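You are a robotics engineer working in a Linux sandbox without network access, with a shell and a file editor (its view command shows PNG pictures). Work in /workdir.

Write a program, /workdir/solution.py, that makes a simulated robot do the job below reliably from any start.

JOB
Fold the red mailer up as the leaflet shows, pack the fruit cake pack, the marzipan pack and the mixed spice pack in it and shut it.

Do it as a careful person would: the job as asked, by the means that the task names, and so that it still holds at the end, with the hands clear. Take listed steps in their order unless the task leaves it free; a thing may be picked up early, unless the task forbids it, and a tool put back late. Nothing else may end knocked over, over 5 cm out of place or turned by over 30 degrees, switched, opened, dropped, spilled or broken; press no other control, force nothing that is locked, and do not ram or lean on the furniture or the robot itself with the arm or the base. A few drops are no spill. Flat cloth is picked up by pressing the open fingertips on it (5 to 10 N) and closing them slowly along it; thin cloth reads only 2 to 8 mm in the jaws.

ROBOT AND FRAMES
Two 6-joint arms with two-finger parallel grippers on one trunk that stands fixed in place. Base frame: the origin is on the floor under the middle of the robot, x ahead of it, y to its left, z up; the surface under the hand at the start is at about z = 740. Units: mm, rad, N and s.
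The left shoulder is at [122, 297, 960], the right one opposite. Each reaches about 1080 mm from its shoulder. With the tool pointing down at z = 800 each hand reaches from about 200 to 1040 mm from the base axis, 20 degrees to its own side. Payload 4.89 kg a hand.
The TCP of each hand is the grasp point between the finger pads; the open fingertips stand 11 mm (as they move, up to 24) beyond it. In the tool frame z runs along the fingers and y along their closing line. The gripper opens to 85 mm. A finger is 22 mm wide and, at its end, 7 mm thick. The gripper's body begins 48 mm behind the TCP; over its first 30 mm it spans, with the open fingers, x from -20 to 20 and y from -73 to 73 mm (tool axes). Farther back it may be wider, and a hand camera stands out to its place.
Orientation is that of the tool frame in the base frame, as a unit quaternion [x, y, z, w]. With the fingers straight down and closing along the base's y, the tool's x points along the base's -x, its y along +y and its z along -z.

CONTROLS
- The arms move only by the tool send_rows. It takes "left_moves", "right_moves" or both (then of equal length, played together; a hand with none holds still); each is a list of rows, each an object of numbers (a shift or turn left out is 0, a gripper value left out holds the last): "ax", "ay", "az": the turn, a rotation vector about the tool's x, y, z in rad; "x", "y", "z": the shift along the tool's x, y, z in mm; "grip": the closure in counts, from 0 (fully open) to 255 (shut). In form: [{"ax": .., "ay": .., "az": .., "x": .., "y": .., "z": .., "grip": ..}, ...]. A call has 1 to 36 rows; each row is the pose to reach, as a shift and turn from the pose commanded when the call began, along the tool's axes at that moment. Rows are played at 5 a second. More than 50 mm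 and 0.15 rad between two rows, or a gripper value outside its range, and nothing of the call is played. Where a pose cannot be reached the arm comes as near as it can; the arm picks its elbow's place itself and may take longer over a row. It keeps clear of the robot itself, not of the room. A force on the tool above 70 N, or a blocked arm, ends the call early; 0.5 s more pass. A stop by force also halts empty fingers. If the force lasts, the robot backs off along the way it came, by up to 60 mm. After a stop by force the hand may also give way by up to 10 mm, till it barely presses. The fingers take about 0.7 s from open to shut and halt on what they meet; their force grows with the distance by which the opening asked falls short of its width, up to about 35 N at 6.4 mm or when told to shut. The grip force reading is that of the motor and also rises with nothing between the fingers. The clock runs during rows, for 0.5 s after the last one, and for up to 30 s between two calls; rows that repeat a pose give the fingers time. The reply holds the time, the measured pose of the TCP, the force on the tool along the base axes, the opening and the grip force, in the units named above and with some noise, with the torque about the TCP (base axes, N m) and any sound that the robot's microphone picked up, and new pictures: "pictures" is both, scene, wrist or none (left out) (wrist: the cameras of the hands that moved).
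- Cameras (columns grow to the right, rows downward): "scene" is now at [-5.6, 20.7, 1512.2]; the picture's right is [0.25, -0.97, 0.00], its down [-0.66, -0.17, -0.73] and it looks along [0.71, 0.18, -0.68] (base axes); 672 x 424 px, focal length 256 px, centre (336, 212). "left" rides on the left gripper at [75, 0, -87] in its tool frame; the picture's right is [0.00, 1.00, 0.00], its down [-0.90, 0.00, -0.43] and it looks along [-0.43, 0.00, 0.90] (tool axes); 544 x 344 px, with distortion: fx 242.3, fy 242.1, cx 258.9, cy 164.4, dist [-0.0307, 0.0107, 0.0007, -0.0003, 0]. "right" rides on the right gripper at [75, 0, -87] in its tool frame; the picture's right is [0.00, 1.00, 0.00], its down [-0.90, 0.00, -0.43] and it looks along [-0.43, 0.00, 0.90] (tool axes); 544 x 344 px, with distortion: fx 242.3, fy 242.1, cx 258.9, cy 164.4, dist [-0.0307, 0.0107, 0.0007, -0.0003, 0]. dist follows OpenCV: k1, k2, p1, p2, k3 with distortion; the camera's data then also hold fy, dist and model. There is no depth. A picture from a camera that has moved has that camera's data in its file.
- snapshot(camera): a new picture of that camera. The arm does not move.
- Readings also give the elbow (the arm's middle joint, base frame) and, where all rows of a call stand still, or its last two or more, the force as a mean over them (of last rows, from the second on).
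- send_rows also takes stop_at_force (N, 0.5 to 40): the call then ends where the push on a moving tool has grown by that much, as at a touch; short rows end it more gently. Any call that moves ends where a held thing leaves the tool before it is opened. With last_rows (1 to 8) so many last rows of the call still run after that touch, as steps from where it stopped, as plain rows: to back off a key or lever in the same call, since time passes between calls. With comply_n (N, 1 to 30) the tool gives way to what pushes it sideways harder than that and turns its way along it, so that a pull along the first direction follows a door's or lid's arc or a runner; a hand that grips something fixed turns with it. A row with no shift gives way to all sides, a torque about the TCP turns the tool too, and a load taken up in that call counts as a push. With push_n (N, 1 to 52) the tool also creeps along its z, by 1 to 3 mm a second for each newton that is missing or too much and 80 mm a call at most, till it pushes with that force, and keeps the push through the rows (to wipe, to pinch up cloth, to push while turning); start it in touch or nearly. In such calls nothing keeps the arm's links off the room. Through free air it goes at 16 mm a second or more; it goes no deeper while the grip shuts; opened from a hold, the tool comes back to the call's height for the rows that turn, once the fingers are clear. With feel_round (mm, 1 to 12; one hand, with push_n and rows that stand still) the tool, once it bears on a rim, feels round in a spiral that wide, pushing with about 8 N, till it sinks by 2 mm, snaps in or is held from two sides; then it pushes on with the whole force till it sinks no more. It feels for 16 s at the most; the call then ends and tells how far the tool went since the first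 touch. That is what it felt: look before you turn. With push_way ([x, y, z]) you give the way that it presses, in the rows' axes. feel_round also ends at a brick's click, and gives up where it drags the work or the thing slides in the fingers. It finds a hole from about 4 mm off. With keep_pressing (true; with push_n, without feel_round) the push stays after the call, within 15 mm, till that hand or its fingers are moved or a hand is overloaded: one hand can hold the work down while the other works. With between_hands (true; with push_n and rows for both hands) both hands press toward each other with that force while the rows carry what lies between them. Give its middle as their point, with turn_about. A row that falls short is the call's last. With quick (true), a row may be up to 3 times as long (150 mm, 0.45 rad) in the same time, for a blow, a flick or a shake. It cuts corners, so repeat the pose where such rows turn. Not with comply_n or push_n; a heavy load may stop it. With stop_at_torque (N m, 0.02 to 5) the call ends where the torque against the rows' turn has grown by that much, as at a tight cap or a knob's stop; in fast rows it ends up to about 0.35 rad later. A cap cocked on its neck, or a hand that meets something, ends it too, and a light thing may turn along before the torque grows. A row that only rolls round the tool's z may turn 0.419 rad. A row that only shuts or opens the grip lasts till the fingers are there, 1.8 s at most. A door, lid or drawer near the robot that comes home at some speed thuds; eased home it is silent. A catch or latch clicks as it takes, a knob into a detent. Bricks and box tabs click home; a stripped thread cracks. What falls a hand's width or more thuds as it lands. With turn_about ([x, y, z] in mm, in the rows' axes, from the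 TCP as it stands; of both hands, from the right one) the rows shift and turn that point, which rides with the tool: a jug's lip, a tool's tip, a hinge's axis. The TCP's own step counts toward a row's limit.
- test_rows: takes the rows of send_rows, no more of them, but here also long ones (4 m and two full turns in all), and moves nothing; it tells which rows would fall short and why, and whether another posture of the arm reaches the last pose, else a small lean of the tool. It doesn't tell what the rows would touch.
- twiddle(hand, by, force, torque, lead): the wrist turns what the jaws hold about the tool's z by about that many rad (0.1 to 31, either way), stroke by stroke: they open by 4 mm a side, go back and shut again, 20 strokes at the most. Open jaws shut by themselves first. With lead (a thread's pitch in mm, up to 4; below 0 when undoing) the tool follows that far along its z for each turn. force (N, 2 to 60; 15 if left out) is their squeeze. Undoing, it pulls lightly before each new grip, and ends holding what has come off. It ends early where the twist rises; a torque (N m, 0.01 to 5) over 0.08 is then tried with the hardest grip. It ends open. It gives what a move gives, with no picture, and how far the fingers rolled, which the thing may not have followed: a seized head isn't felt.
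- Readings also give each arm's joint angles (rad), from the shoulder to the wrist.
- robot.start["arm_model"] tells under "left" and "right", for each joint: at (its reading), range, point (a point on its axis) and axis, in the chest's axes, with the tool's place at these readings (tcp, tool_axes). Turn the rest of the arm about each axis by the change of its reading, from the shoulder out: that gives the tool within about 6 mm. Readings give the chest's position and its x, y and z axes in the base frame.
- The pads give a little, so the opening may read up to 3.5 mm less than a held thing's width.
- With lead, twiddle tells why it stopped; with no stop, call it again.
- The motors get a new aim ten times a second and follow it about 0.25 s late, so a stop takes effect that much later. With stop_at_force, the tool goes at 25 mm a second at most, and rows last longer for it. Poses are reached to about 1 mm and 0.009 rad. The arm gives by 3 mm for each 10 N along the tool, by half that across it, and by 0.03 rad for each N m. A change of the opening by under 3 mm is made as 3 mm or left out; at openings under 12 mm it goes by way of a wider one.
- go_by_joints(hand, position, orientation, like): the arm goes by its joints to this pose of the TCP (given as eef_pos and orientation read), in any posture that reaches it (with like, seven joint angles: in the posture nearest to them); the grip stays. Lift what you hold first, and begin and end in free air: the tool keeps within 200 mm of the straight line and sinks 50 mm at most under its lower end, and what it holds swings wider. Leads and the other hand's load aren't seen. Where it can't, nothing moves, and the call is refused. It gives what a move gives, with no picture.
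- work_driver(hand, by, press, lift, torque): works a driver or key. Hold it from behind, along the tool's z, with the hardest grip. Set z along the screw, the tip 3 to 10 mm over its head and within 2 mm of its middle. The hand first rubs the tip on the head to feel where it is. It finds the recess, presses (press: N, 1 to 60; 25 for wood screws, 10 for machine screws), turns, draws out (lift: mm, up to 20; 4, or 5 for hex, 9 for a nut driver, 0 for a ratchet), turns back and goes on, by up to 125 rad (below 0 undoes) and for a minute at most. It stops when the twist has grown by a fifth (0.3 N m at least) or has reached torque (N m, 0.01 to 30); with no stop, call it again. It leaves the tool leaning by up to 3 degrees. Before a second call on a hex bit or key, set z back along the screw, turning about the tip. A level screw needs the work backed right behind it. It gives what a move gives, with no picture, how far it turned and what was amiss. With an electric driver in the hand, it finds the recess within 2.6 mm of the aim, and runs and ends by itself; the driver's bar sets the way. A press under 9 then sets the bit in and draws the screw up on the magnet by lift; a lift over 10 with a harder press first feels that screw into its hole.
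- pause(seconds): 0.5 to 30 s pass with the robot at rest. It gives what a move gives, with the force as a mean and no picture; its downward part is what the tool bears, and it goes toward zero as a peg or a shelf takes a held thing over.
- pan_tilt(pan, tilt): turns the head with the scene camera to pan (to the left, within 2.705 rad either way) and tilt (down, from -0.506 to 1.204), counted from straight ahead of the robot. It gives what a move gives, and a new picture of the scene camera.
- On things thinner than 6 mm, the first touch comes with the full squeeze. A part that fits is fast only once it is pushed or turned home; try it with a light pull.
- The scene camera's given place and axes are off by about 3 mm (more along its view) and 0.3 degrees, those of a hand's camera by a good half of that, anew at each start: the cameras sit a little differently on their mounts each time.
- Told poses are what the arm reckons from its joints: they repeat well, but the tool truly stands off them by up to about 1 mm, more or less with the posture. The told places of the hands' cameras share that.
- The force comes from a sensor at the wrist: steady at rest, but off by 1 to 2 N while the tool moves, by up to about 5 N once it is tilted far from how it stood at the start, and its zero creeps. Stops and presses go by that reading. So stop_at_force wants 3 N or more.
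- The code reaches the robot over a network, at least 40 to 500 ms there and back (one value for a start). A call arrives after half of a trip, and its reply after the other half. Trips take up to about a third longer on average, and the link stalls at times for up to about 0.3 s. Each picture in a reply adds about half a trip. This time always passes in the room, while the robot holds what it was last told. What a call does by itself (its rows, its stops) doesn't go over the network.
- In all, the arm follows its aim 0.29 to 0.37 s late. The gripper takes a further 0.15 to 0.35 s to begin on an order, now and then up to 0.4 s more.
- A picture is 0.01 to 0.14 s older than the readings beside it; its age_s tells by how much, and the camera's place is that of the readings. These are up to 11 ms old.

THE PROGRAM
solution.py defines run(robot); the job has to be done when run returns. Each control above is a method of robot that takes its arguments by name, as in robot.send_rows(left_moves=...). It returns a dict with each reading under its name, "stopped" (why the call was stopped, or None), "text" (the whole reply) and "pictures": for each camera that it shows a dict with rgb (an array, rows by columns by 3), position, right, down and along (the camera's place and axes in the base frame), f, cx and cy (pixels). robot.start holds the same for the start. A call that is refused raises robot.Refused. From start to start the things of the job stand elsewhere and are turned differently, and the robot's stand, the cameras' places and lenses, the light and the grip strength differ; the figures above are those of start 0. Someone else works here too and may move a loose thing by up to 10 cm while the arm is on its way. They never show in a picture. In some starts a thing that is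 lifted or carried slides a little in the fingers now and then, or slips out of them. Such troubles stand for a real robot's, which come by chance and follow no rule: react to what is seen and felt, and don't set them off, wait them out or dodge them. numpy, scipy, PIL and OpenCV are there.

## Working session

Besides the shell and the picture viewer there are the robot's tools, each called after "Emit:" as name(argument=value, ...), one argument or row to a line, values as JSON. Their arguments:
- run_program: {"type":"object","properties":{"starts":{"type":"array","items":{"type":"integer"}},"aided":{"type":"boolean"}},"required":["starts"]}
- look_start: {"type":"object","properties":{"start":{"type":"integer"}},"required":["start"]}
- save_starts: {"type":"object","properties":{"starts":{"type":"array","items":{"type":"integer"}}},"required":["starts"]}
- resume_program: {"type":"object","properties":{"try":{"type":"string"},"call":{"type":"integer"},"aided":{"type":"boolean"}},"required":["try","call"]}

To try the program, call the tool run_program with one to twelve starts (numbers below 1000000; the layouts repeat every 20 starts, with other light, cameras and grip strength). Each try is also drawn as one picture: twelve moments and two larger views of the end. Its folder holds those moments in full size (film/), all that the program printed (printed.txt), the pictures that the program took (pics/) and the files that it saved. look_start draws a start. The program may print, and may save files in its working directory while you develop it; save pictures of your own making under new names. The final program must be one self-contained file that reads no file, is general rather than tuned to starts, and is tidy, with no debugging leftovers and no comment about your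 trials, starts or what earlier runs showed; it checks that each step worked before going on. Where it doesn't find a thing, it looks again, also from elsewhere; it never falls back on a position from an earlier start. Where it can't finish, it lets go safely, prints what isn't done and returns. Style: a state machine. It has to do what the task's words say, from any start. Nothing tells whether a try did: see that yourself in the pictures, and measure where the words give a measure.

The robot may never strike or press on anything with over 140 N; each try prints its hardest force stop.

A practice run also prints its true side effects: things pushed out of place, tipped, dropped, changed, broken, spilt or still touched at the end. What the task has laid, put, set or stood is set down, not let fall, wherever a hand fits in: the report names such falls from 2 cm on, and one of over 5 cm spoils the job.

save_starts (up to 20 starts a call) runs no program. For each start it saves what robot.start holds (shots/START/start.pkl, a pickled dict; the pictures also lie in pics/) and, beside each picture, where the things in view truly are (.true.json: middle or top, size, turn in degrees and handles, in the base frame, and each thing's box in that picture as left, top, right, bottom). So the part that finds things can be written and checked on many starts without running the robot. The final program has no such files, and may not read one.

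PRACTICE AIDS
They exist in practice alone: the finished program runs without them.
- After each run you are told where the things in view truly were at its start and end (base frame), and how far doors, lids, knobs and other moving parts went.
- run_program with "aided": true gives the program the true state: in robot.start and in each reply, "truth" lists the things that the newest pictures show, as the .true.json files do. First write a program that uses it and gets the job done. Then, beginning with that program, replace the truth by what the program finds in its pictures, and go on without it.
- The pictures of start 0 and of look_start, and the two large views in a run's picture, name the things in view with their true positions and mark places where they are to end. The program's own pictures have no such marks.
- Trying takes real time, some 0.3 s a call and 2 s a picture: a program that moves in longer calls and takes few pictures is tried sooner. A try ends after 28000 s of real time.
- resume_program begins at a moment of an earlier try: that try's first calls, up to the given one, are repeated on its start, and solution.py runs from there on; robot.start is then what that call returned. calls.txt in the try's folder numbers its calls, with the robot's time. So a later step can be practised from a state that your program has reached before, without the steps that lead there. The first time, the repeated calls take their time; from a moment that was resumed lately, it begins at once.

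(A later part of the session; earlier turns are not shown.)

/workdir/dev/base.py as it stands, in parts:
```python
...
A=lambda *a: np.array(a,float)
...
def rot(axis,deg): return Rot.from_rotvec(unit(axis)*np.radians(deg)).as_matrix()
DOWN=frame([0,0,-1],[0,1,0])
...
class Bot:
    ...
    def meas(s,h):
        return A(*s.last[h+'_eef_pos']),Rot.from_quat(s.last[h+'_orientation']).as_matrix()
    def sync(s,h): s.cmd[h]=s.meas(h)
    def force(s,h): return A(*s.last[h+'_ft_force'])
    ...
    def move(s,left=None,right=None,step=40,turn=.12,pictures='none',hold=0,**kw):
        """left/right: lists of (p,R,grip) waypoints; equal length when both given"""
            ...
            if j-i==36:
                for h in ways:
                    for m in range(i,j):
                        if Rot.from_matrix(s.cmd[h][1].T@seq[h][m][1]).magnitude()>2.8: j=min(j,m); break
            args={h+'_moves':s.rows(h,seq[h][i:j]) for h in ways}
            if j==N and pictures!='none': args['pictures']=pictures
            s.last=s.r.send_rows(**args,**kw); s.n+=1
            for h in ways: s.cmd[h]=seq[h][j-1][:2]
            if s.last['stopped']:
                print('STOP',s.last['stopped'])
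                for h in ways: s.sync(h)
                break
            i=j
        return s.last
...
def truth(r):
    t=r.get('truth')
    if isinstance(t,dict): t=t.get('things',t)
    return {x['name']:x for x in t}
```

View /workdir/v1.png

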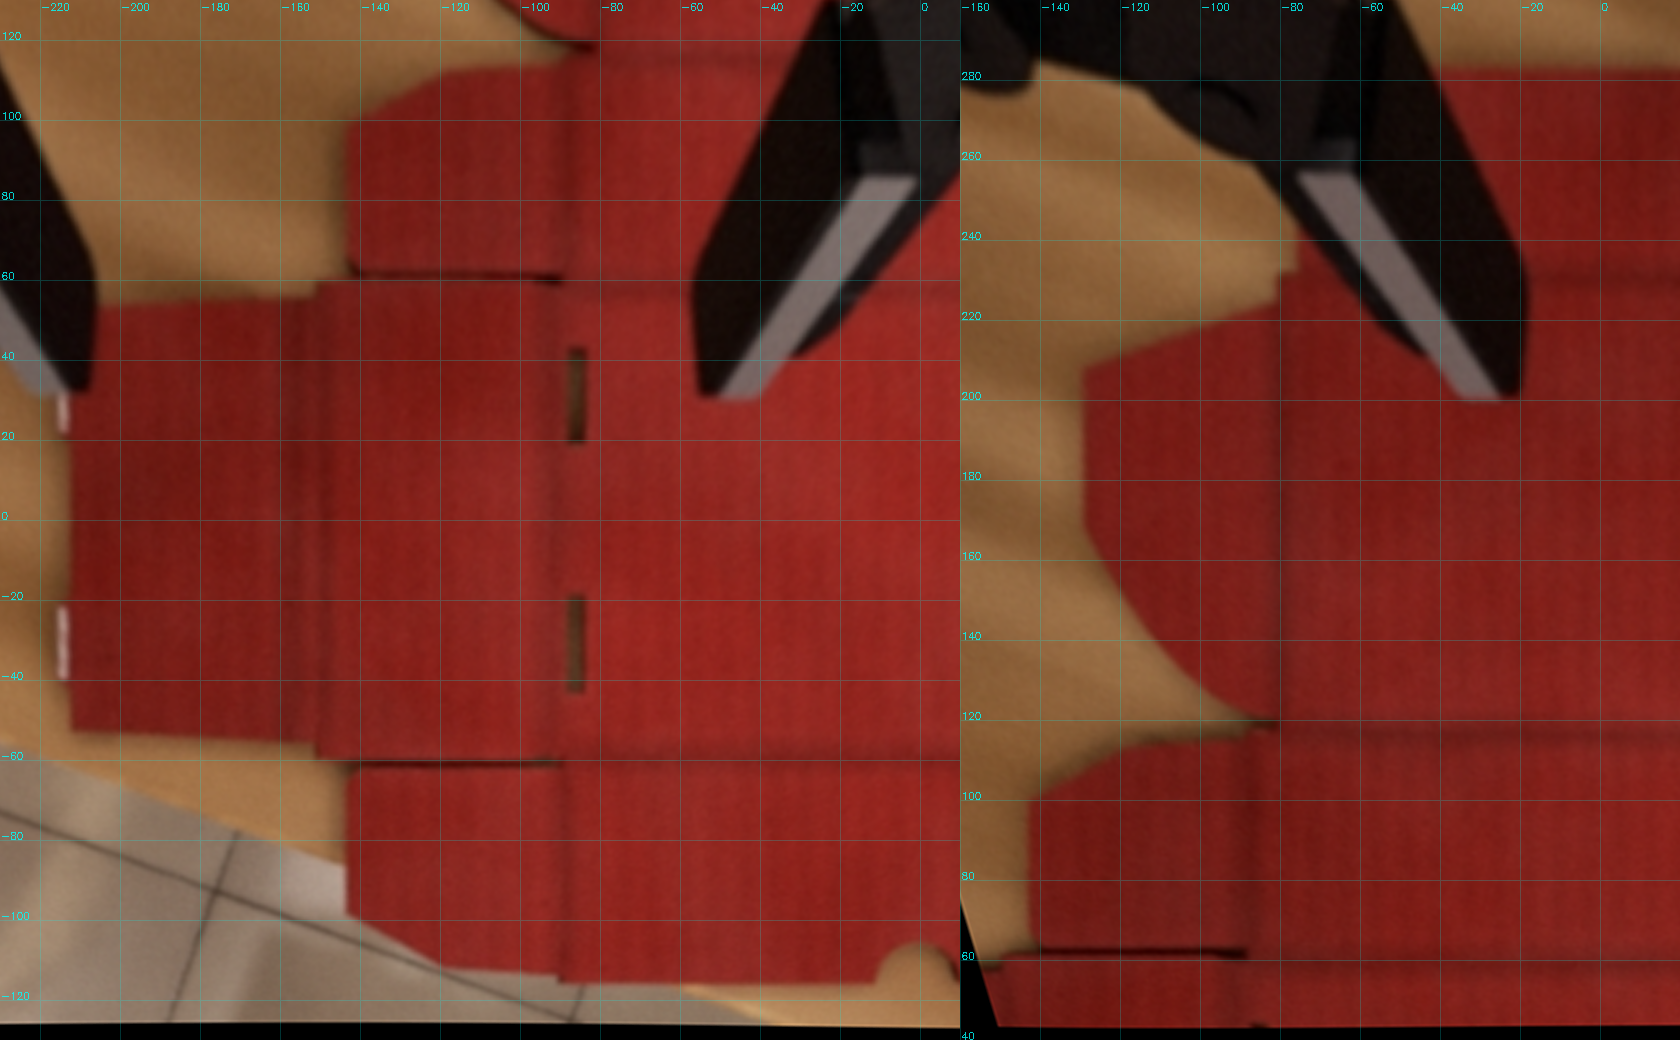

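View /workdir/v2.png

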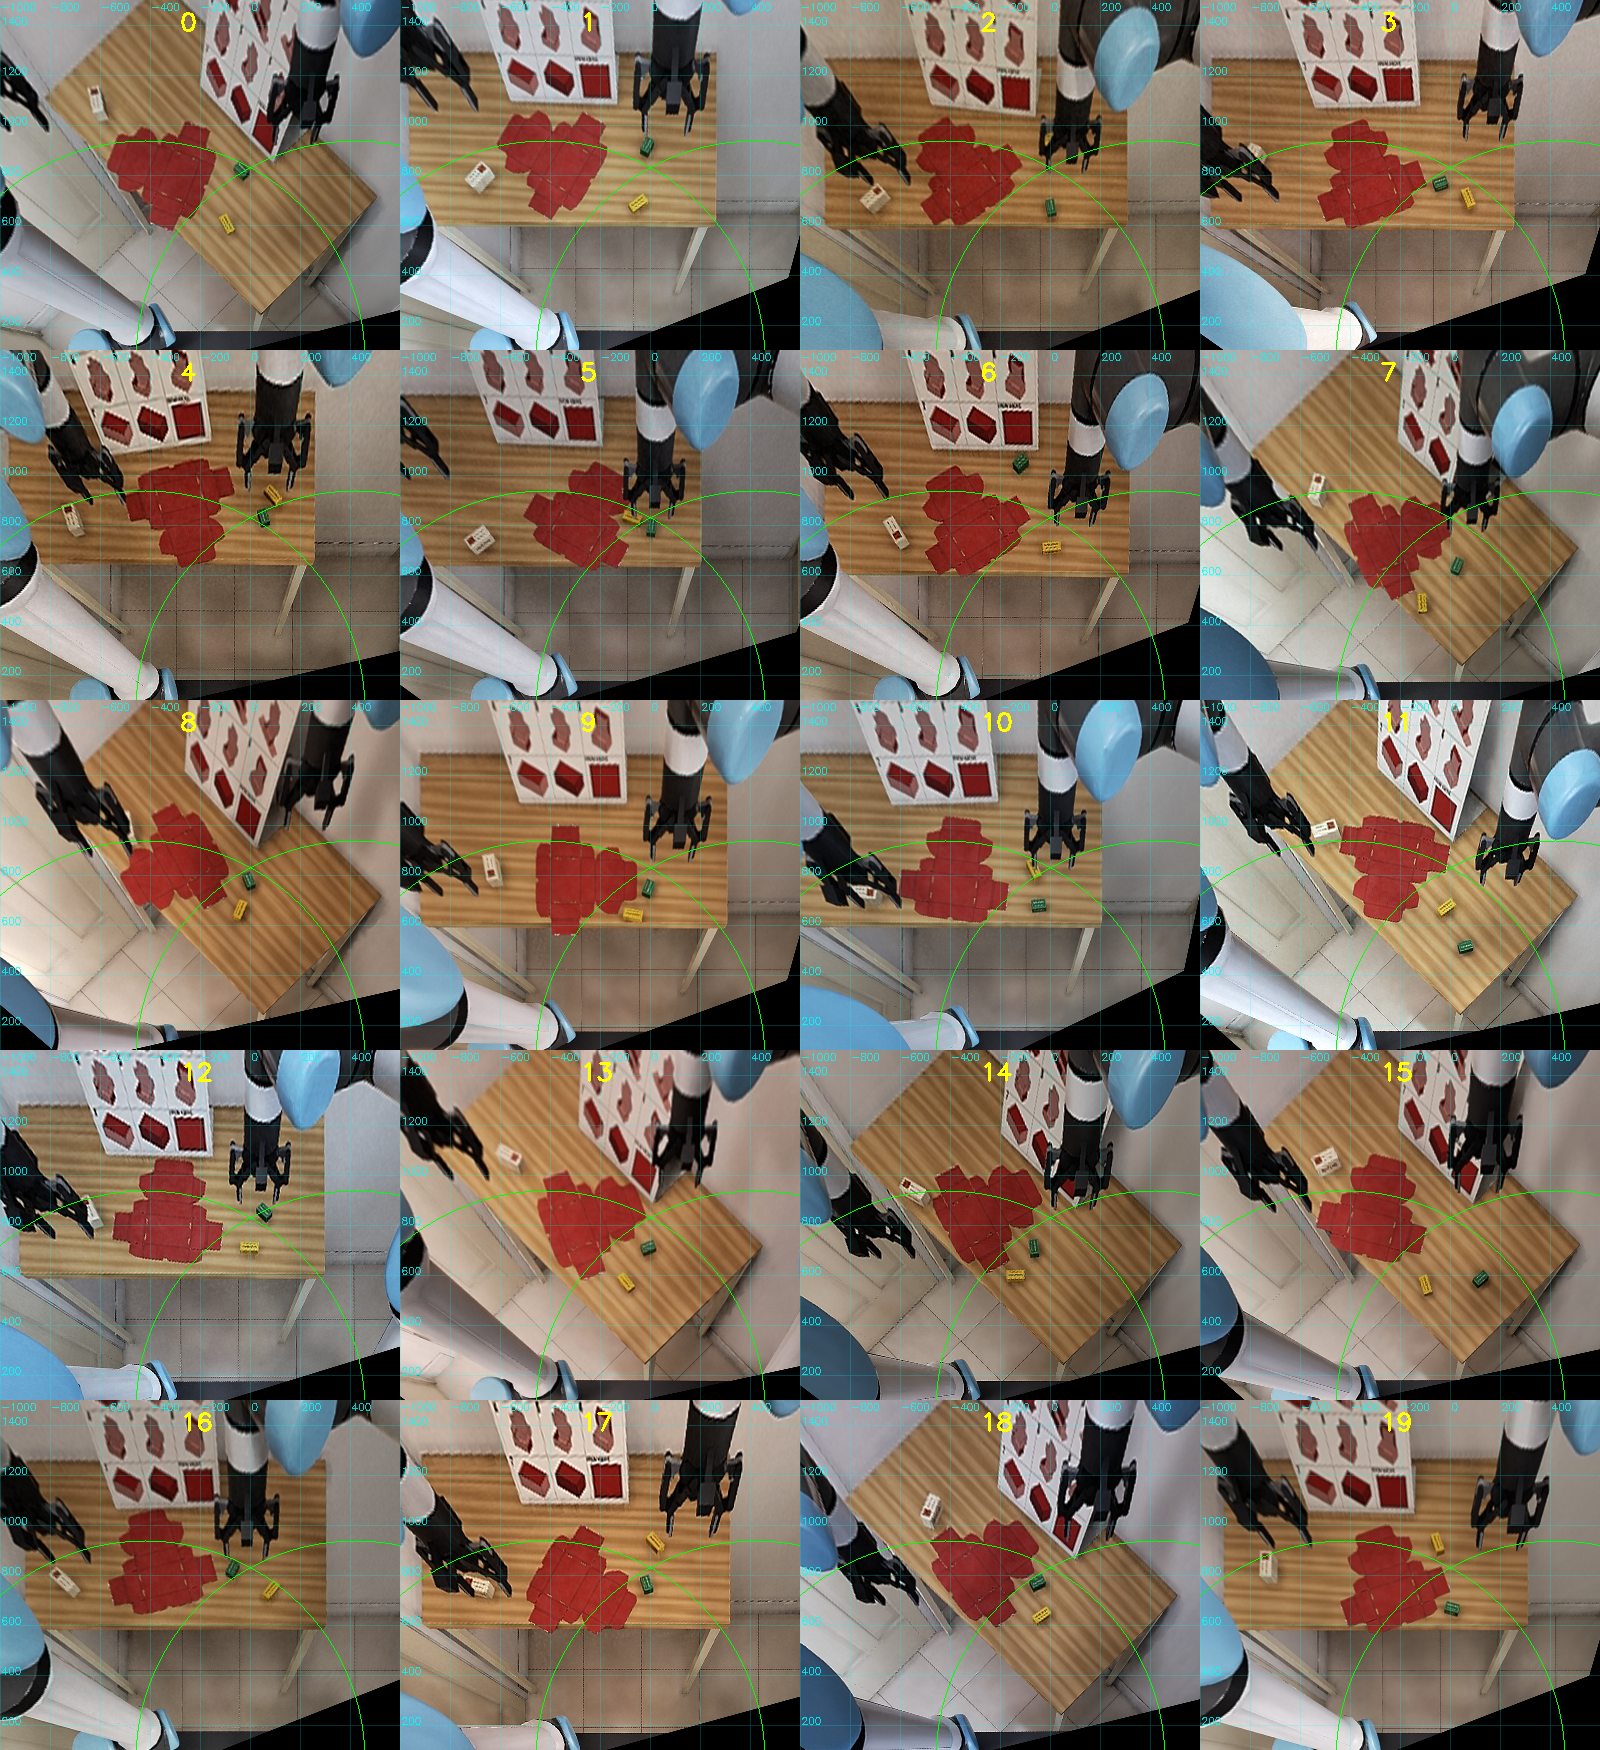

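```bash
cd /workdir; cat > dev/aid.py <<'E'
UP=A(0,0,1); ZT=740.
def down_at(deg): return rot(UP,deg)@DOWN
def wrap(a,p=360.): return (a+p/2)%p-p/2
def angles(r):
    return {k.replace('red mailer ','').replace('left','L').replace('right','R'):v['now'] for k,v in truth(r).items() if 'now' in v}
def mpose(r):
    m=truth(r).get('red mailer')
    return (A(*m['centre']),m['yaw'],m['tilt']) if m else None
def show(b,tag):
    o=f"[{tag}] n={b.n} t={b.last['time_s']}"
    for h in('left','right'):
        p,R=b.meas(h); o+=f" |{h[0]} {p} e={p-b.cmd[h][0]} F={b.force(h)} w={b.last[h+'_gripper_width']}"
    extra=[l for l in b.last['text'].split('\n') if not l.startswith(('left_','right_','chest','head','time_s','left joints allow','right joints allow'))]
    print(o,extra if extra else '')
    if b.last.get('truth'): print('     ',mpose(b.last),angles(b.last))
def carry(b,h,c,yaw,hgt,dst,dyaw):
    a=wrap(yaw,180); R=down_at(a); R2=down_at(dyaw); z=ZT+27
    b.move(**{h:[(A(c[0],c[1],900),R,0),(A(c[0],c[1],z),R,0)]})
    w=dict(zip((30,18,20),(44,34,36)))[hgt]
    b.move(**{h:[(None,None,255*(85-w+2.5)/85)]},hold=3); show(b,'grip')
    b.move(**{h:[(A(c[0],c[1],900),R),(A(dst[0],dst[1],900),R2),(A(dst[0],dst[1],z+1),R2)]},hold=1); show(b,'set')
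    b.move(**{h:[(None,None,0),(None,None,0),(None,None,0),(None,None,0),(A(dst[0],dst[1],900),R2)]})
E
cat > dev/e2.py <<'E'
def run(robot):
    b=Bot(robot)
    T=truth(robot.start)
    b.move(right=[(A(450,-400,1000),DOWN,255)])
    for n,dst in(('marzipan pack',(660,720)),('mixed spice pack',(660,820))):
        t=T[n]; carry(b,'left',t['centre'],t['yaw'],int(t['size'][2]),dst,0)
    b.last=robot.snapshot(camera='scene'); b.n+=1; show(b,'after')
    c,yaw,_=mpose(b.last); print(truth(b.last)['marzipan pack'])
    Rm=rot(UP,yaw); g=c+Rm@A(0,50,0); R=down_at(yaw+90)
    b.move(left=[(A(g[0],g[1],900),R,0),(A(g[0],g[1],765),R,0)],hold=2); show(b,'above')
    b.move(left=[(A(g[0],g[1],740),R,0)],stop_at_force=6); show(b,'touch')
    b.move(left=[(None,None)],hold=2); show(b,'still')
    z=b.cmd['left'][0][2]
    b.move(left=[(A(g[0]-30,g[1]-100,z),down_at(0))],step=20,hold=2); show(b,'drag')
    b.move(left=[(A(740,20,z),down_at(0))],step=20,hold=2); show(b,'drag')
    b.move(left=[(A(740,20,900),down_at(0))],pictures='both'); show(b,'up')
E
cat dev/base.py dev/aid.py dev/e2.py > solution.py
```

```text
(no output)
```

Emit:
run_program(
  starts=[12],
  aided=true,
)

```text
start 12: the program crashed; ended at 33 s after 10 calls; force stops 0; side effects: none; picture: runs/004_start12/film.png
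truly, at the start (base frame, mm): red mailer middle [774.0, 317.0, 741.0], turned -96.0 degrees; fruit cake pack middle [832.0, 610.0, 755.0], turned -155.0 degrees; red mailer inside top [778.0, 316.0, 743.0], turned -96.0 degrees; marzipan pack middle [702.0, -6.0, 749.0], turned 88.0 degrees; mixed spice pack middle [840.0, -66.0, 750.0], turned 47.0 degrees; red mailer right inner wall middle [755.0, 131.0, 741.0], turned to 0.0 degrees (shut 90.0, open 0.0); red mailer right wall top middle [758.0, 163.0, 741.0], turned to 0.0 degrees (shut 90.0, open 0.0); red mailer right front ear middle [676.0, 210.0, 741.0], turned to -0.0 degrees (shut 90.0, open 0.0); red mailer right outer wall middle [762.0, 195.0, 741.0], turned to -0.0 degrees (shut 90.0, open 0.0); red mailer left front ear middle [700.0, 441.0, 741.0], turned to -0.0 degrees (shut 90.0, open 0.0); red mailer right back ear middle [849.0, 193.0, 741.0], turned to 0.0 degrees (shut 90.0, open 0.0); red mailer front wall middle [687.0, 326.0, 741.0], turned to 0.0 degrees (shut 90.0, open 0.0)
truly, at the end (base frame, mm): red mailer middle [774.0, 317.0, 741.0], turned -96.0 degrees; fruit cake pack middle [832.0, 610.0, 755.0], turned -155.0 degrees; red mailer inside top [778.0, 316.0, 743.0], turned -96.0 degrees; marzipan pack middle [660.0, 720.0, 749.0], turned 0.0 degrees; mixed spice pack middle [840.0, -66.0, 750.0], turned 47.0 degrees; red mailer right inner wall middle [755.0, 131.0, 741.0], turned to 0.0 degrees (shut 90.0, open 0.0); red mailer right wall top middle [758.0, 163.0, 741.0], turned to 0.0 degrees (shut 90.0, open 0.0); red mailer right back ear middle [849.0, 193.0, 741.0], turned to 0.0 degrees (shut 90.0, open 0.0); red mailer right outer wall middle [762.0, 195.0,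 741.0], turned to -0.0 degrees (shut 90.0, open 0.0); red mailer right lid wing middle [938.0, 196.0, 741.0], turned to 0.0 degrees (shut 90.0, open 0.0); red mailer right front ear middle [676.0, 210.0, 741.0], turned to -0.0 degrees (shut 90.0, open 0.0); red mailer back wall middle [862.0, 308.0, 741.0], turned to -0.0 degrees (shut 90.0, open 0.0); red mailer lid middle [948.0, 299.0, 741.0], turned to -0.0 degrees (shut 90.0, open 0.0); red mailer tuck flap middle [1030.0, 291.0, 741.0], turned to -0.0 degrees (shut 90.0, open 0.0); red mailer front wall middle [687.0, 326.0, 741.0], turned to 0.0 degrees (shut 90.0, open 0.0)
truly, parts that move: red mailer right inner wall turns from 90 (shut) to 0 (open) degrees: 0 at the start, 0 to 0 on the way, 0 at the end; red mailer right wall top turns from 90 (shut) to 0 (open) degrees: 0 at the start, 0 to 0 on the way, 0 at the end; red mailer right front ear turns from 90 (shut) to 0 (open) degrees: -0 at the start, -0 to -0 on the way, -0 at the end; red mailer right outer wall turns from 90 (shut) to 0 (open) degrees: -0 at the start, -0 to -0 on the way, -0 at the end; red mailer left front ear turns from 90 (shut) to 0 (open) degrees: -0 at the start, -0 to -0 on the way, -0 at the end; red mailer right back ear turns from 90 (shut) to 0 (open) degrees: 0 at the start, 0 to 0 on the way, 0 at the end; red mailer front wall turns from 90 (shut) to 0 (open) degrees: 0 at the start, 0 to 0 on the way, 0 at the end; red mailer right lid wing turns from 90 (shut) to 0 (open) degrees: 0 at the start, 0 to 0 on the way, 0 at the end
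[grip] n=3 t=10.4 |l [702.   -5.6 767.1] e=[0.  0.4 0.1] F=[0.  1.4 1.1] w=34.0 |r [ 450.3 -400.1  999.9] e=[ 0.3 -0.1 -0.1] F=[-0.2  0.5  0.2] w=0.0 
      (array([774., 317., 741.]), -96.0, 0) {'R inner wall': 0.0, 'R wall top': 0.0, 'R outer wall': -0.0, 'R front ear': -0.0, 'R back ear': 0.0, 'R lid wing': 0.0, 'front wall': 0.0, 'back wall': -0.0, 'lid': -0.0, 'tuck flap': -0.0, 'L front ear': -0.0}
[set] n=4 t=17.0 |l [659.5 720.5 768.4] e=[-0.5  0.5  0.4] F=[ 0.1  1.  -0.2] w=34.0 |r [ 450.2 -400.2  999.9] e=[ 0.2 -0.2 -0.1] F=[-0.3  0.   0. ] w=0.0 
      (array([774., 317., 741.]), -96.0, 0) {'L inner wall': 0.0, 'L wall top': 0.0, 'L front ear': -0.0, 'L outer wall': -0.0, 'L back ear': 0.0, 'door lever': -0.0, 'front wall': 0.0, 'L lid wing': 0.0}
[grip] n=7 t=28.3 |l [835.4 -51.2 899.6] e=[ -4.6  14.8 132.6] F=[0.4 1.5 0.5] w=33.2 |r [ 450.5 -399.8  999.9] e=[ 0.5  0.2 -0.1] F=[-0.3  0.1 -0.1] w=0.0 
      (array([774., 317., 741.]), -96.0, 0) {'R inner wall': 0.0, 'R wall top': 0.0, 'R back ear': 0.0, 'R outer wall': -0.0, 'R lid wing': 0.0, 'R front ear': -0.0, 'back wall': -0.0, 'lid': -0.0, 'tuck flap': -0.0, 'front wall': 0.0}
[set] n=8 t=29.4 |l [834.  -50.4 910.5] e=[ 174.  -870.4  142.5] F=[1.4 0.8 0.2] w=33.2 |r [ 450.2 -399.7 1000.1] e=[0.2 0.3 0.1] F=[-0.4  0.   0. ] w=0.0 ['left hand out of reach, approached as far as the arm can: row 1 (row 1: joint 3 at its end (1 is at the shoulder); short by 22.0 mm and 0.0 rad)']
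      (array([774., 317., 741.]), -96.0, 0) {'R inner wall': 0.0, 'R wall top': 0.0, 'R back ear': 0.0, 'R outer wall': -0.0, 'R lid wing': 0.0, 'R front ear': -0.0, 'back wall': -0.0, 'lid': -0.0, 'tuck flap': -0.0, 'front wall': 0.0}
Traceback (most recent call last):
  File "solution.py", line 111, in run
    b.last=robot.snapshot(camera='scene'); b.n+=1; show(b,'after')
                                                   ~~~~^^^^^^^^^^^
  File "solution.py", line 92, in show
    o=f"[{tag}] n={b.n} t={b.last['time_s']}"
                           ~~~~~~^^^^^^^^^^
KeyError: 'time_s'
```

```bash
cd /workdir; python3 - <<'E'
s=open('dev/e2.py').read()
s=s.replace("""    for n,dst in(('marzipan pack',(660,720)),('mixed spice pack',(660,820))):
        t=T[n]; carry(b,'left',t['centre'],t['yaw'],int(t['size'][2]),dst,0)
    b.last=robot.snapshot(camera='scene'); b.n+=1; show(b,'after')
    c,yaw,_=mpose(b.last); print(truth(b.last)['marzipan pack'])
""","""    for h,n,dst in(('left','marzipan pack',(660,720)),('right','mixed spice pack',(900,-260))):
        t=T[n]; carry(b,h,t['centre'],t['yaw'],int(t['size'][2]),dst,0)
    b.move(right=[(A(550,-400,950),DOWN,255)])
    c,yaw,_=mpose(b.last)
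""")
open('dev/e2.py','w').write(s)
s=open('dev/base.py').read()
s=s.replace("""            if s.last['stopped']:
                print('STOP',s.last['stopped'])
                for h in ways: s.sync(h)""","""            if s.last['stopped'] or 'out of reach' in s.last['text']:
                print('STOP',s.last['stopped'])
                for h in ways: s.sync(h)""")
open('dev/base.py','w').write(s)
E
cat dev/base.py dev/aid.py dev/e2.py > solution.py
```

```text
(no output)
```

Emit:
run_program(
  starts=[12],
  aided=true,
)

```text
start 12: the program ran to its end; ended at 53 s after 16 calls; force stops 0; side effects: none; picture: runs/005_start12/film.png
truly, at the start (base frame, mm): red mailer middle [774.0, 317.0, 741.0], turned -96.0 degrees; fruit cake pack middle [832.0, 610.0, 755.0], turned -155.0 degrees; red mailer inside top [778.0, 316.0, 743.0], turned -96.0 degrees; marzipan pack middle [702.0, -6.0, 749.0], turned 88.0 degrees; mixed spice pack middle [840.0, -66.0, 750.0], turned 47.0 degrees; red mailer right inner wall middle [755.0, 131.0, 741.0], turned to 0.0 degrees (shut 90.0, open 0.0); red mailer right wall top middle [758.0, 163.0, 741.0], turned to 0.0 degrees (shut 90.0, open 0.0); red mailer right front ear middle [676.0, 210.0, 741.0], turned to -0.0 degrees (shut 90.0, open 0.0); red mailer right outer wall middle [762.0, 195.0, 741.0], turned to -0.0 degrees (shut 90.0, open 0.0); red mailer left front ear middle [700.0, 441.0, 741.0], turned to -0.0 degrees (shut 90.0, open 0.0); red mailer right back ear middle [849.0, 193.0, 741.0], turned to 0.0 degrees (shut 90.0, open 0.0); red mailer front wall middle [687.0, 326.0, 741.0], turned to 0.0 degrees (shut 90.0, open 0.0)
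truly, at the end (base frame, mm): red mailer middle [773.0, 312.0, 742.0], turned -96.0 degrees; red mailer inside top [777.0, 312.0, 743.0], turned -96.0 degrees; marzipan pack middle [660.0, 720.0, 749.0], turned 0.0 degrees; mixed spice pack middle [822.0, -143.0, 750.0], turned 49.0 degrees; red mailer right inner wall middle [754.0, 126.0, 742.0], turned to 0.0 degrees (shut 90.0, open 0.0); red mailer right wall top middle [757.0, 158.0, 742.0], turned to -0.1 degrees (shut 90.0, open 0.0); red mailer right outer wall middle [761.0, 190.0, 742.0], turned to 0.0 degrees (shut 90.0, open 0.0); red mailer right front ear middle [675.0, 205.0, 742.0], turned to 0.0 degrees (shut 90.0, open 0.0); red mailer right back ear middle [848.0, 188.0, 742.0], turned to 0.0 degrees (shut 90.0, open 0.0); red mailer right lid wing middle [937.0, 192.0, 742.0], turned to 0.0 degrees (shut 90.0, open 0.0); red mailer front wall middle [685.0, 321.0, 742.0], turned to 0.0 degrees (shut 90.0, open 0.0); red mailer back wall middle [860.0, 303.0, 741.0], turned to -0.0 degrees (shut 90.0, open 0.0); red mailer lid middle [946.0, 295.0, 742.0], turned to 0.0 degrees (shut 90.0, open 0.0); red mailer tuck flap middle [1029.0, 286.0, 742.0], turned to -0.0 degrees (shut 90.0, open 0.0); red mailer left back ear middle [871.0, 419.0, 742.0], turned to 0.0 degrees (shut 90.0, open 0.0)
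truly, parts that move: red mailer right inner wall turns from 90 (shut) to 0 (open) degrees: 0 at the start, 0 to 0 on the way, 0 at the end; red mailer right wall top turns from 90 (shut) to 0 (open) degrees: 0 at the start, -0.1 to 0 on the way, -0.1 at the end; red mailer right front ear turns from 90 (shut) to 0 (open) degrees: -0 at the start, -0 to -0 on the way, 0 at the end; red mailer right outer wall turns from 90 (shut) to 0 (open) degrees: -0 at the start, -0 to -0 on the way, 0 at the end; red mailer left front ear turns from 90 (shut) to 0 (open) degrees: -0 at the start, -0 to -0 on the way, 0 at the end; red mailer right back ear turns from 90 (shut) to 0 (open) degrees: 0 at the start, 0 to 0 on the way, 0 at the end; red mailer front wall turns from 90 (shut) to 0 (open) degrees: 0 at the start, 0 to 0 on the way, 0 at the end; red mailer right lid wing turns from 90 (shut) to 0 (open) degrees: 0 at the start, 0 to 0 on the way, 0 at the end
.0, 'R outer wall': -0.0, 'front wall': 0.0, 'L lid wing': 0.0, 'R lid wing': 0.0, 'L wall top': 0.0, 'R wall top': 0.0}
STOP stopped in row 1 (left hand): the force on the tool changed by as much as was asked; the commanded pose now lies on the row's line, as far along as the tool got
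[touch] n=12 t=43.8 |l [823.9 312.2 753.5] e=[0. 0. 0.] F=[0.1 0.1 1.7] w=85.3 |r [ 550.  -399.6  949.8] e=[ 0.   0.4 -0.2] F=[0.  0.3 0. ] w=0.0 ["stopped in row 1 (left hand): the force on the tool changed by as much as was asked; the commanded pose now lies on the row's line, as far along as the tool got"]
      (array([774., 317., 741.]), -96.0, 0) {'back wall': 0.0, 'R back ear': 0.0, 'L back ear': 0.0, 'lid': -0.0, 'R outer wall': 0.0, 'L outer wall': 0.0, 'front wall': -0.0, 'R lid wing': -0.0, 'L lid wing': 0.0, 'R wall top': -0.0, 'L wall top': -0.0}
[still] n=13 t=45.3 |l [823.9 312.2 753.5] e=[0. 0. 0.] F=[0.4 0.7 1.3] w=85.3 |r [ 550.  -399.6  949.8] e=[ 0.   0.4 -0.2] F=[0.  0.3 0.1] w=0.0 
      (array([774., 317., 741.]), -96.0, 0) {'back wall': 0.0, 'L back ear': 0.0, 'R back ear': 0.0, 'lid': -0.0, 'L outer wall': 0.0, 'R outer wall': 0.0, 'front wall': -0.0, 'L lid wing': 0.0, 'L wall top': -0.0, 'R lid wing': -0.0, 'R wall top': -0.0}
[drag] n=14 t=48.0 |l [793.1 211.2 753.6] e=[-0.6 -0.6  0.1] F=[1.  0.9 0. ] w=85.3 |r [ 550.  -399.6  949.8] e=[ 0.   0.4 -0.2] F=[0.2 0.  0.1] w=0.0 
      (array([773., 314., 742.]), -96.0, 0) {'R outer wall': -0.0, 'R back ear': 0.0, 'R wall top': 0.0, 'R inner wall': 0.0, 'back wall': -0.0, 'R front ear': 0.0, 'R lid wing': 0.0, 'front wall': 0.0, 'lid': 0.0, 'L back ear': 0.0, 'L outer wall': 0.0}
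[drag] n=15 t=51.3 |l [739.1  20.2 753.6] e=[-0.9  0.2  0.1] F=[0.6 1.4 0.5] w=85.3 |r [ 550.  -399.6  949.8] e=[ 0.   0.4 -0.2] F=[0.  0.1 0.2] w=0.0 
      (array([773., 312., 742.]), -96.0, 0) {'R inner wall': 0.0, 'R wall top': -0.1, 'R outer wall': 0.0, 'R front ear': 0.0, 'R back ear': 0.0, 'R lid wing': 0.0, 'front wall': 0.0, 'back wall': -0.0, 'lid': 0.0, 'tuck flap': -0.0, 'L outer wall': 0.0}
[up] n=16 t=53.1 |l [739.2  20.  899.8] e=[-0.8  0.  -0.2] F=[ 0.2  0.8 -0.1] w=85.3 |r [ 550.  -399.5  949.8] e=[ 0.   0.5 -0.2] F=[ 0.  -0.1  0.1] w=0.0 
      (array([773., 312., 742.]), -96.0, 0) {'R inner wall': 0.0, 'R wall top': -0.1, 'R outer wall': 0.0, 'R front ear': 0.0, 'R back ear': 0.0, 'R lid wing': 0.0, 'front wall': 0.0, 'back wall': -0.0, 'lid': 0.0, 'tuck flap': -0.0, 'L outer wall': 0.0, 'L front ear': 0.0}
```

```bash
cd /workdir; grep -v '^  ' runs/005_start12/printed.txt | cut -c1-330; cat runs/005_start12/calls.txt | tr '\n' ';'
```

```text
[grip] n=3 t=10.4 |l [702.   -5.6 767.1] e=[0.  0.4 0.1] F=[0.  1.4 1.1] w=34.0 |r [ 450.3 -400.1  999.9] e=[ 0.3 -0.1 -0.1] F=[-0.2  0.5  0.2] w=0.0 
[set] n=4 t=17.0 |l [659.5 720.5 768.4] e=[-0.5  0.5  0.4] F=[ 0.1  1.  -0.2] w=34.0 |r [ 450.2 -400.2  999.9] e=[ 0.2 -0.2 -0.1] F=[-0.3  0.   0. ] w=0.0 
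[grip] n=7 t=27.3 |l [659.6 720.4 900.4] e=[-0.4  0.4  0.4] F=[ 0.8  0.8 -0.2] w=85.3 |r [840.1 -65.4 767.1] e=[0.1 0.6 0.1] F=[-0.2  0.   0.6] w=33.5 
[set] n=8 t=31.4 |l [659.5 720.2 900.6] e=[-0.5  0.2  0.6] F=[0.2 1.  0.4] w=85.3 |r [ 900.2 -259.7  767.3] e=[ 0.2  0.3 -0.7] F=[0.1 0.2 0.3] w=33.5 
[above] n=11 t=42.0 |l [823.7 312.  765. ] e=[-0.   0.2  0. ] F=[0.7 0.6 0. ] w=85.3 |r [ 550.1 -399.5  949.7] e=[ 0.1  0.5 -0.3] F=[0.1 0.2 0. ] w=0.0 
STOP stopped in row 1 (left hand): the force on the tool changed by as much as was asked; the commanded pose now lies on the row's line, as far along as the tool got
[touch] n=12 t=43.8 |l [823.9 312.2 753.5] e=[0. 0. 0.] F=[0.1 0.1 1.7] w=85.3 |r [ 550.  -399.6  949.8] e=[ 0.   0.4 -0.2] F=[0.  0.3 0. ] w=0.0 ["stopped in row 1 (left hand): the force on the tool changed by as much as was asked; the commanded pose now lies on the row's line, as far along as the tool got"]
[still] n=13 t=45.3 |l [823.9 312.2 753.5] e=[0. 0. 0.] F=[0.4 0.7 1.3] w=85.3 |r [ 550.  -399.6  949.8] e=[ 0.   0.4 -0.2] F=[0.  0.3 0.1] w=0.0 
[drag] n=14 t=48.0 |l [793.1 211.2 753.6] e=[-0.6 -0.6  0.1] F=[1.  0.9 0. ] w=85.3 |r [ 550.  -399.6  949.8] e=[ 0.   0.4 -0.2] F=[0.2 0.  0.1] w=0.0 
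[drag] n=15 t=51.3 |l [739.1  20.2 753.6] e=[-0.9  0.2  0.1] F=[0.6 1.4 0.5] w=85.3 |r [ 550.  -399.6  949.8] e=[ 0.   0.4 -0.2] F=[0.  0.1 0.2] w=0.0 
[up] n=16 t=53.1 |l [739.2  20.  899.8] e=[-0.8  0.  -0.2] F=[ 0.2  0.8 -0.1] w=85.3 |r [ 550.  -399.5  949.8] e=[ 0.   0.5 -0.2] F=[ 0.  -0.1  0.1] w=0.0 
1 3.0 s send_rows;2 7.6 s send_rows;3 10.4 s send_rows;4 17.0 s send_rows;5 20.4 s send_rows;6 24.9 s send_rows;7 27.3 s send_rows;8 31.4 s send_rows;9 34.6 s send_rows;10 37.6 s send_rows;11 42.0 s send_rows;12 43.8 s send_rows;13 45.3 s send_rows;14 48.0 s send_rows;15 51.3 s send_rows;16 53.1 s send_rows;
```

```bash
cd /workdir; python3 - <<'E'
s=open('dev/aid.py').read()
s=s[:s.index('def carry')]+'''def carry(b,h,name,dst,dyaw):
    t=truth(b.r.start)[name]; c=t['centre']
    for k in range(2):
        R=down_at(wrap(t['yaw'],180)); b.move(**{h:[(A(c[0],c[1],900-60*k),R,0)]},hold=1)
        t=truth(b.last).get(name,t); c=t['centre']
    R=down_at(wrap(t['yaw'],180)); R2=down_at(dyaw); z=ZT+27
    b.move(**{h:[(A(c[0],c[1],840),R,0),(A(c[0],c[1],z),R,0)]})
    w=t['size'][1]
    b.move(**{h:[(None,None,255*(85-w+2.5)/85)]},hold=3); show(b,'grip')
    b.move(**{h:[(A(c[0],c[1],900),R),(A(dst[0],dst[1],900),R2),(A(dst[0],dst[1],z+1),R2)]},hold=1); show(b,'set')
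    b.move(**{h:[(None,None,0),(None,None,0),(None,None,0),(None,None,0),(A(dst[0],dst[1],900),R2)]})
'''
open('dev/aid.py','w').write(s)
s=open('dev/e2.py').read()
s=s.replace("t=T[n]; carry(b,h,t['centre'],t['yaw'],int(t['size'][2]),dst,0)","carry(b,h,n,dst,0)")
s=s.replace("z=b.cmd['left'][0][2]\n","z=b.cmd['left'][0][2]-2.5\n    b.move(left=[(A(g[0],g[1],z),None)],hold=2); show(b,'press')\n")
open('dev/e2.py','w').write(s)
E
cat dev/base.py dev/aid.py dev/e2.py > solution.py
```

```text
(no output)
```

Emit:
run_program(
  starts=[12],
  aided=true,
)

```text
start 12: the program ran to its end; ended at 61 s after 21 calls; force stops 0; side effects: none; picture: runs/006_start12/film.png
truly, at the start (base frame, mm): red mailer middle [774.0, 317.0, 741.0], turned -96.0 degrees; fruit cake pack middle [832.0, 610.0, 755.0], turned -155.0 degrees; red mailer inside top [778.0, 316.0, 743.0], turned -96.0 degrees; marzipan pack middle [702.0, -6.0, 749.0], turned 88.0 degrees; mixed spice pack middle [840.0, -66.0, 750.0], turned 47.0 degrees; red mailer right inner wall middle [755.0, 131.0, 741.0], turned to 0.0 degrees (shut 90.0, open 0.0); red mailer right wall top middle [758.0, 163.0, 741.0], turned to 0.0 degrees (shut 90.0, open 0.0); red mailer right front ear middle [676.0, 210.0, 741.0], turned to -0.0 degrees (shut 90.0, open 0.0); red mailer right outer wall middle [762.0, 195.0, 741.0], turned to -0.0 degrees (shut 90.0, open 0.0); red mailer left front ear middle [700.0, 441.0, 741.0], turned to -0.0 degrees (shut 90.0, open 0.0); red mailer right back ear middle [849.0, 193.0, 741.0], turned to 0.0 degrees (shut 90.0, open 0.0); red mailer front wall middle [687.0, 326.0, 741.0], turned to 0.0 degrees (shut 90.0, open 0.0)
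truly, at the end (base frame, mm): red mailer middle [725.0, 174.0, 742.0], turned -92.0 degrees; red mailer inside top [729.0, 174.0, 743.0], turned -92.0 degrees; marzipan pack middle [661.0, 720.0, 749.0], turned 0.0 degrees; mixed spice pack middle [900.0, -260.0, 750.0], turned 0.0 degrees; red mailer right wall top middle [720.0, 19.0, 742.0], turned to 0.0 degrees (shut 90.0, open 0.0); red mailer right outer wall middle [721.0, 51.0, 742.0], turned to 0.0 degrees (shut 90.0, open 0.0); red mailer right inner wall middle [719.0, -13.0, 742.0], turned to -0.0 degrees (shut 90.0, open 0.0); red mailer right back ear middle [808.0, 55.0, 742.0], turned to 0.1 degrees (shut 90.0, open 0.0); red mailer right front ear middle [635.0, 61.0, 742.0], turned to 0.0 degrees (shut 90.0, open 0.0); red mailer right lid wing middle [897.0, 64.0, 742.0], turned to 0.1 degrees (shut 90.0, open 0.0); red mailer back wall middle [813.0, 171.0, 741.0], turned to 0.0 degrees (shut 90.0, open 0.0); red mailer front wall middle [638.0, 177.0, 742.0], turned to 0.1 degrees (shut 90.0, open 0.0); red mailer lid middle [900.0, 167.0, 742.0], turned to 0.0 degrees (shut 90.0, open 0.0); red mailer left outer wall middle [730.0, 296.0, 742.0], turned to -0.0 degrees (shut 90.0, open 0.0); red mailer left back ear middle [816.0, 287.0, 742.0], turned to 0.0 degrees (shut 90.0, open 0.0); red mailer tuck flap middle [982.0, 164.0, 742.0], turned to -0.0 degrees (shut 90.0, open 0.0)
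truly, parts that move: red mailer right inner wall turns from 90 (shut) to 0 (open) degrees: 0 at the start, 0 to 0.1 on the way, -0 at the end; red mailer right wall top turns from 90 (shut) to 0 (open) degrees: 0 at the start, 0 to 0.1 on the way, 0 at the end; red mailer right front ear turns from 90 (shut) to 0 (open) degrees: -0 at the start, -0 to -0 on the way, 0 at the end; red mailer right outer wall turns from 90 (shut) to 0 (open) degrees: -0 at the start, -0 to -0 on the way, 0 at the end; red mailer left front ear turns from 90 (shut) to 0 (open) degrees: -0 at the start, -0 to -0 on the way, -0 at the end; red mailer right back ear turns from 90 (shut) to 0 (open) degrees: 0 at the start, 0 to 0.1 on the way, 0.1 at the end; red mailer front wall turns from 90 (shut) to 0 (open) degrees: 0 at the start, 0 to 0.1 on the way, 0.1 at the end; red mailer right lid wing turns from 90 (shut) to 0 (open) degrees: 0 at the start, 0 to 0.1 on the way, 0.1 at the end
=[0.1 0.2 0.3] w=0.0 ["stopped in row 1 (left hand): the force on the tool changed by as much as was asked; the commanded pose now lies on the row's line, as far along as the tool got"]
      (array([774., 317., 741.]), -96.0, 0) {'back wall': 0.0, 'R back ear': 0.0, 'L back ear': 0.0, 'lid': 0.0, 'R outer wall': 0.0, 'L outer wall': 0.0, 'front wall': 0.0, 'R wall top': -0.0, 'R lid wing': 0.0, 'L lid wing': -0.0, 'L wall top': -0.0}
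[still] n=17 t=51.3 |l [823.7 311.7 753.4] e=[-0.1 -0.1  0. ] F=[0.2 1.7 1. ] w=85.3 |r [ 550.  -399.9  949.8] e=[ 0.   0.1 -0.2] F=[0.2 0.2 0.4] w=0.0 
      (array([774., 317., 741.]), -96.0, 0) {'back wall': -0.0, 'R back ear': 0.0, 'L back ear': 0.0, 'lid': 0.0, 'R outer wall': 0.0, 'L outer wall': 0.0, 'front wall': 0.0, 'R wall top': -0.0, 'R lid wing': 0.0, 'L lid wing': -0.0, 'L wall top': -0.0}
[press] n=18 t=52.9 |l [823.7 311.7 753.2] e=[-0.  -0.1  2.3] F=[-1.5  1.1  6.1] w=85.6 |r [ 549.9 -399.9  949.9] e=[-0.1  0.1 -0.1] F=[0.1 0.3 0.3] w=0.0 
      (array([774., 317., 741.]), -96.0, 0) {'back wall': 0.0, 'R back ear': 0.0, 'L back ear': 0.0, 'lid': 0.0, 'R outer wall': 0.0, 'L outer wall': 0.0, 'front wall': 0.0, 'R wall top': -0.0, 'R lid wing': 0.0, 'L lid wing': -0.0, 'L wall top': -0.0}
[drag] n=19 t=55.5 |l [793.  212.2 753.1] e=[-0.7  0.4  2.2] F=[0.3 3.7 5.3] w=85.6 |r [ 549.9 -399.9  949.9] e=[-0.1  0.1 -0.1] F=[ 0.1 -0.1  0.3] w=0.0 
      (array([759., 275., 741.]), -94.0, 0) {'R outer wall': -0.0, 'R back ear': 0.0, 'back wall': 0.0, 'R wall top': 0.1, 'R inner wall': 0.1, 'R front ear': 0.0, 'front wall': 0.1, 'R lid wing': 0.1, 'lid': -0.0, 'L back ear': 0.0, 'L outer wall': 0.0}
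[drag] n=20 t=58.9 |l [738.3  20.6 753.1] e=[-1.7  0.6  2.2] F=[0.9 3.4 6.5] w=86.1 |r [ 549.9 -399.9  949.9] e=[-0.1  0.1 -0.1] F=[0.1 0.  0.2] w=0.0 
      (array([726., 174., 741.]), -92.0, 0) {'R wall top': 0.0, 'R outer wall': -0.0, 'R inner wall': -0.0, 'R back ear': 0.1, 'R front ear': 0.0, 'R lid wing': 0.1, 'back wall': 0.0, 'front wall': 0.1, 'lid': 0.0, 'L outer wall': -0.0, 'L back ear': 0.0}
[up] n=21 t=60.6 |l [738.1  21.2 900.6] e=[-1.9  1.2  0.6] F=[ 0.3  1.  -0.6] w=85.3 |r [ 550.  -399.8  949.8] e=[ 0.   0.2 -0.2] F=[0.3 0.3 0.2] w=0.0 
      (array([725., 174., 742.]), -92.0, 0) {'R wall top': 0.0, 'R outer wall': 0.0, 'R inner wall': -0.0, 'R back ear': 0.1, 'R front ear': 0.0, 'R lid wing': 0.1, 'back wall': 0.0, 'front wall': 0.1, 'lid': 0.0, 'L outer wall': -0.0, 'L back ear': 0.0, 'tuck flap': -0.0}
```

```bash
cd /workdir; cat >> dev/aid.py <<'E'
def brief(b,tag,h):
    p,R=b.meas(h); m=mpose(b.last)
    an={k:v for k,v in angles(b.last).items() if abs(v)>1}
    extra=[l[:150] for l in b.last['text'].split('\n') if not l.startswith(('left_','right_','chest','head','time_s','left joints allow','right joints allow','stopped in'))]
    print(f"[{tag}] n={b.n} {p} e={p-b.cmd[h][0]} F={b.force(h)} w={b.last[h+'_gripper_width']}",m and (m[0].tolist(),m[1],m[2]),an,extra if extra else '')
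E
cat > dev/e3.py <<'E'
def run(robot):
    b=Bot(robot); h='left'
    for name,tilt,grip,depth in [('open',None,0,7),('open',None,0,14),('shut',None,255,7),('tiltx',rot([1,0,0],20),0,7),('tilty',rot([0,1,0],25),0,7),('tilty shut',rot([0,1,0],25),255,7),('tiltx shut',rot([1,0,0],30),255,7)]:
        c,yaw,_=mpose(b.last); R=DOWN if tilt is None else tilt@DOWN
        g=c+A(30,0,0)
        b.move(left=[(A(g[0],g[1],800),R,grip),(A(g[0],g[1],785),R,grip)],hold=3)
        b.move(left=[(A(g[0],g[1],740),R)],stop_at_force=5)
        p=b.cmd[h][0]-A(0,0,depth)
        b.move(left=[(p,R)],hold=2); brief(b,name+' press',h)
        b.move(left=[(p+A(0,-30,0),R)],step=5); brief(b,name+' drag',h)
        b.move(left=[(p+A(0,-30,40),R)])
E
cat dev/base.py dev/aid.py dev/e3.py > solution.py
```

```text
(no output)
```

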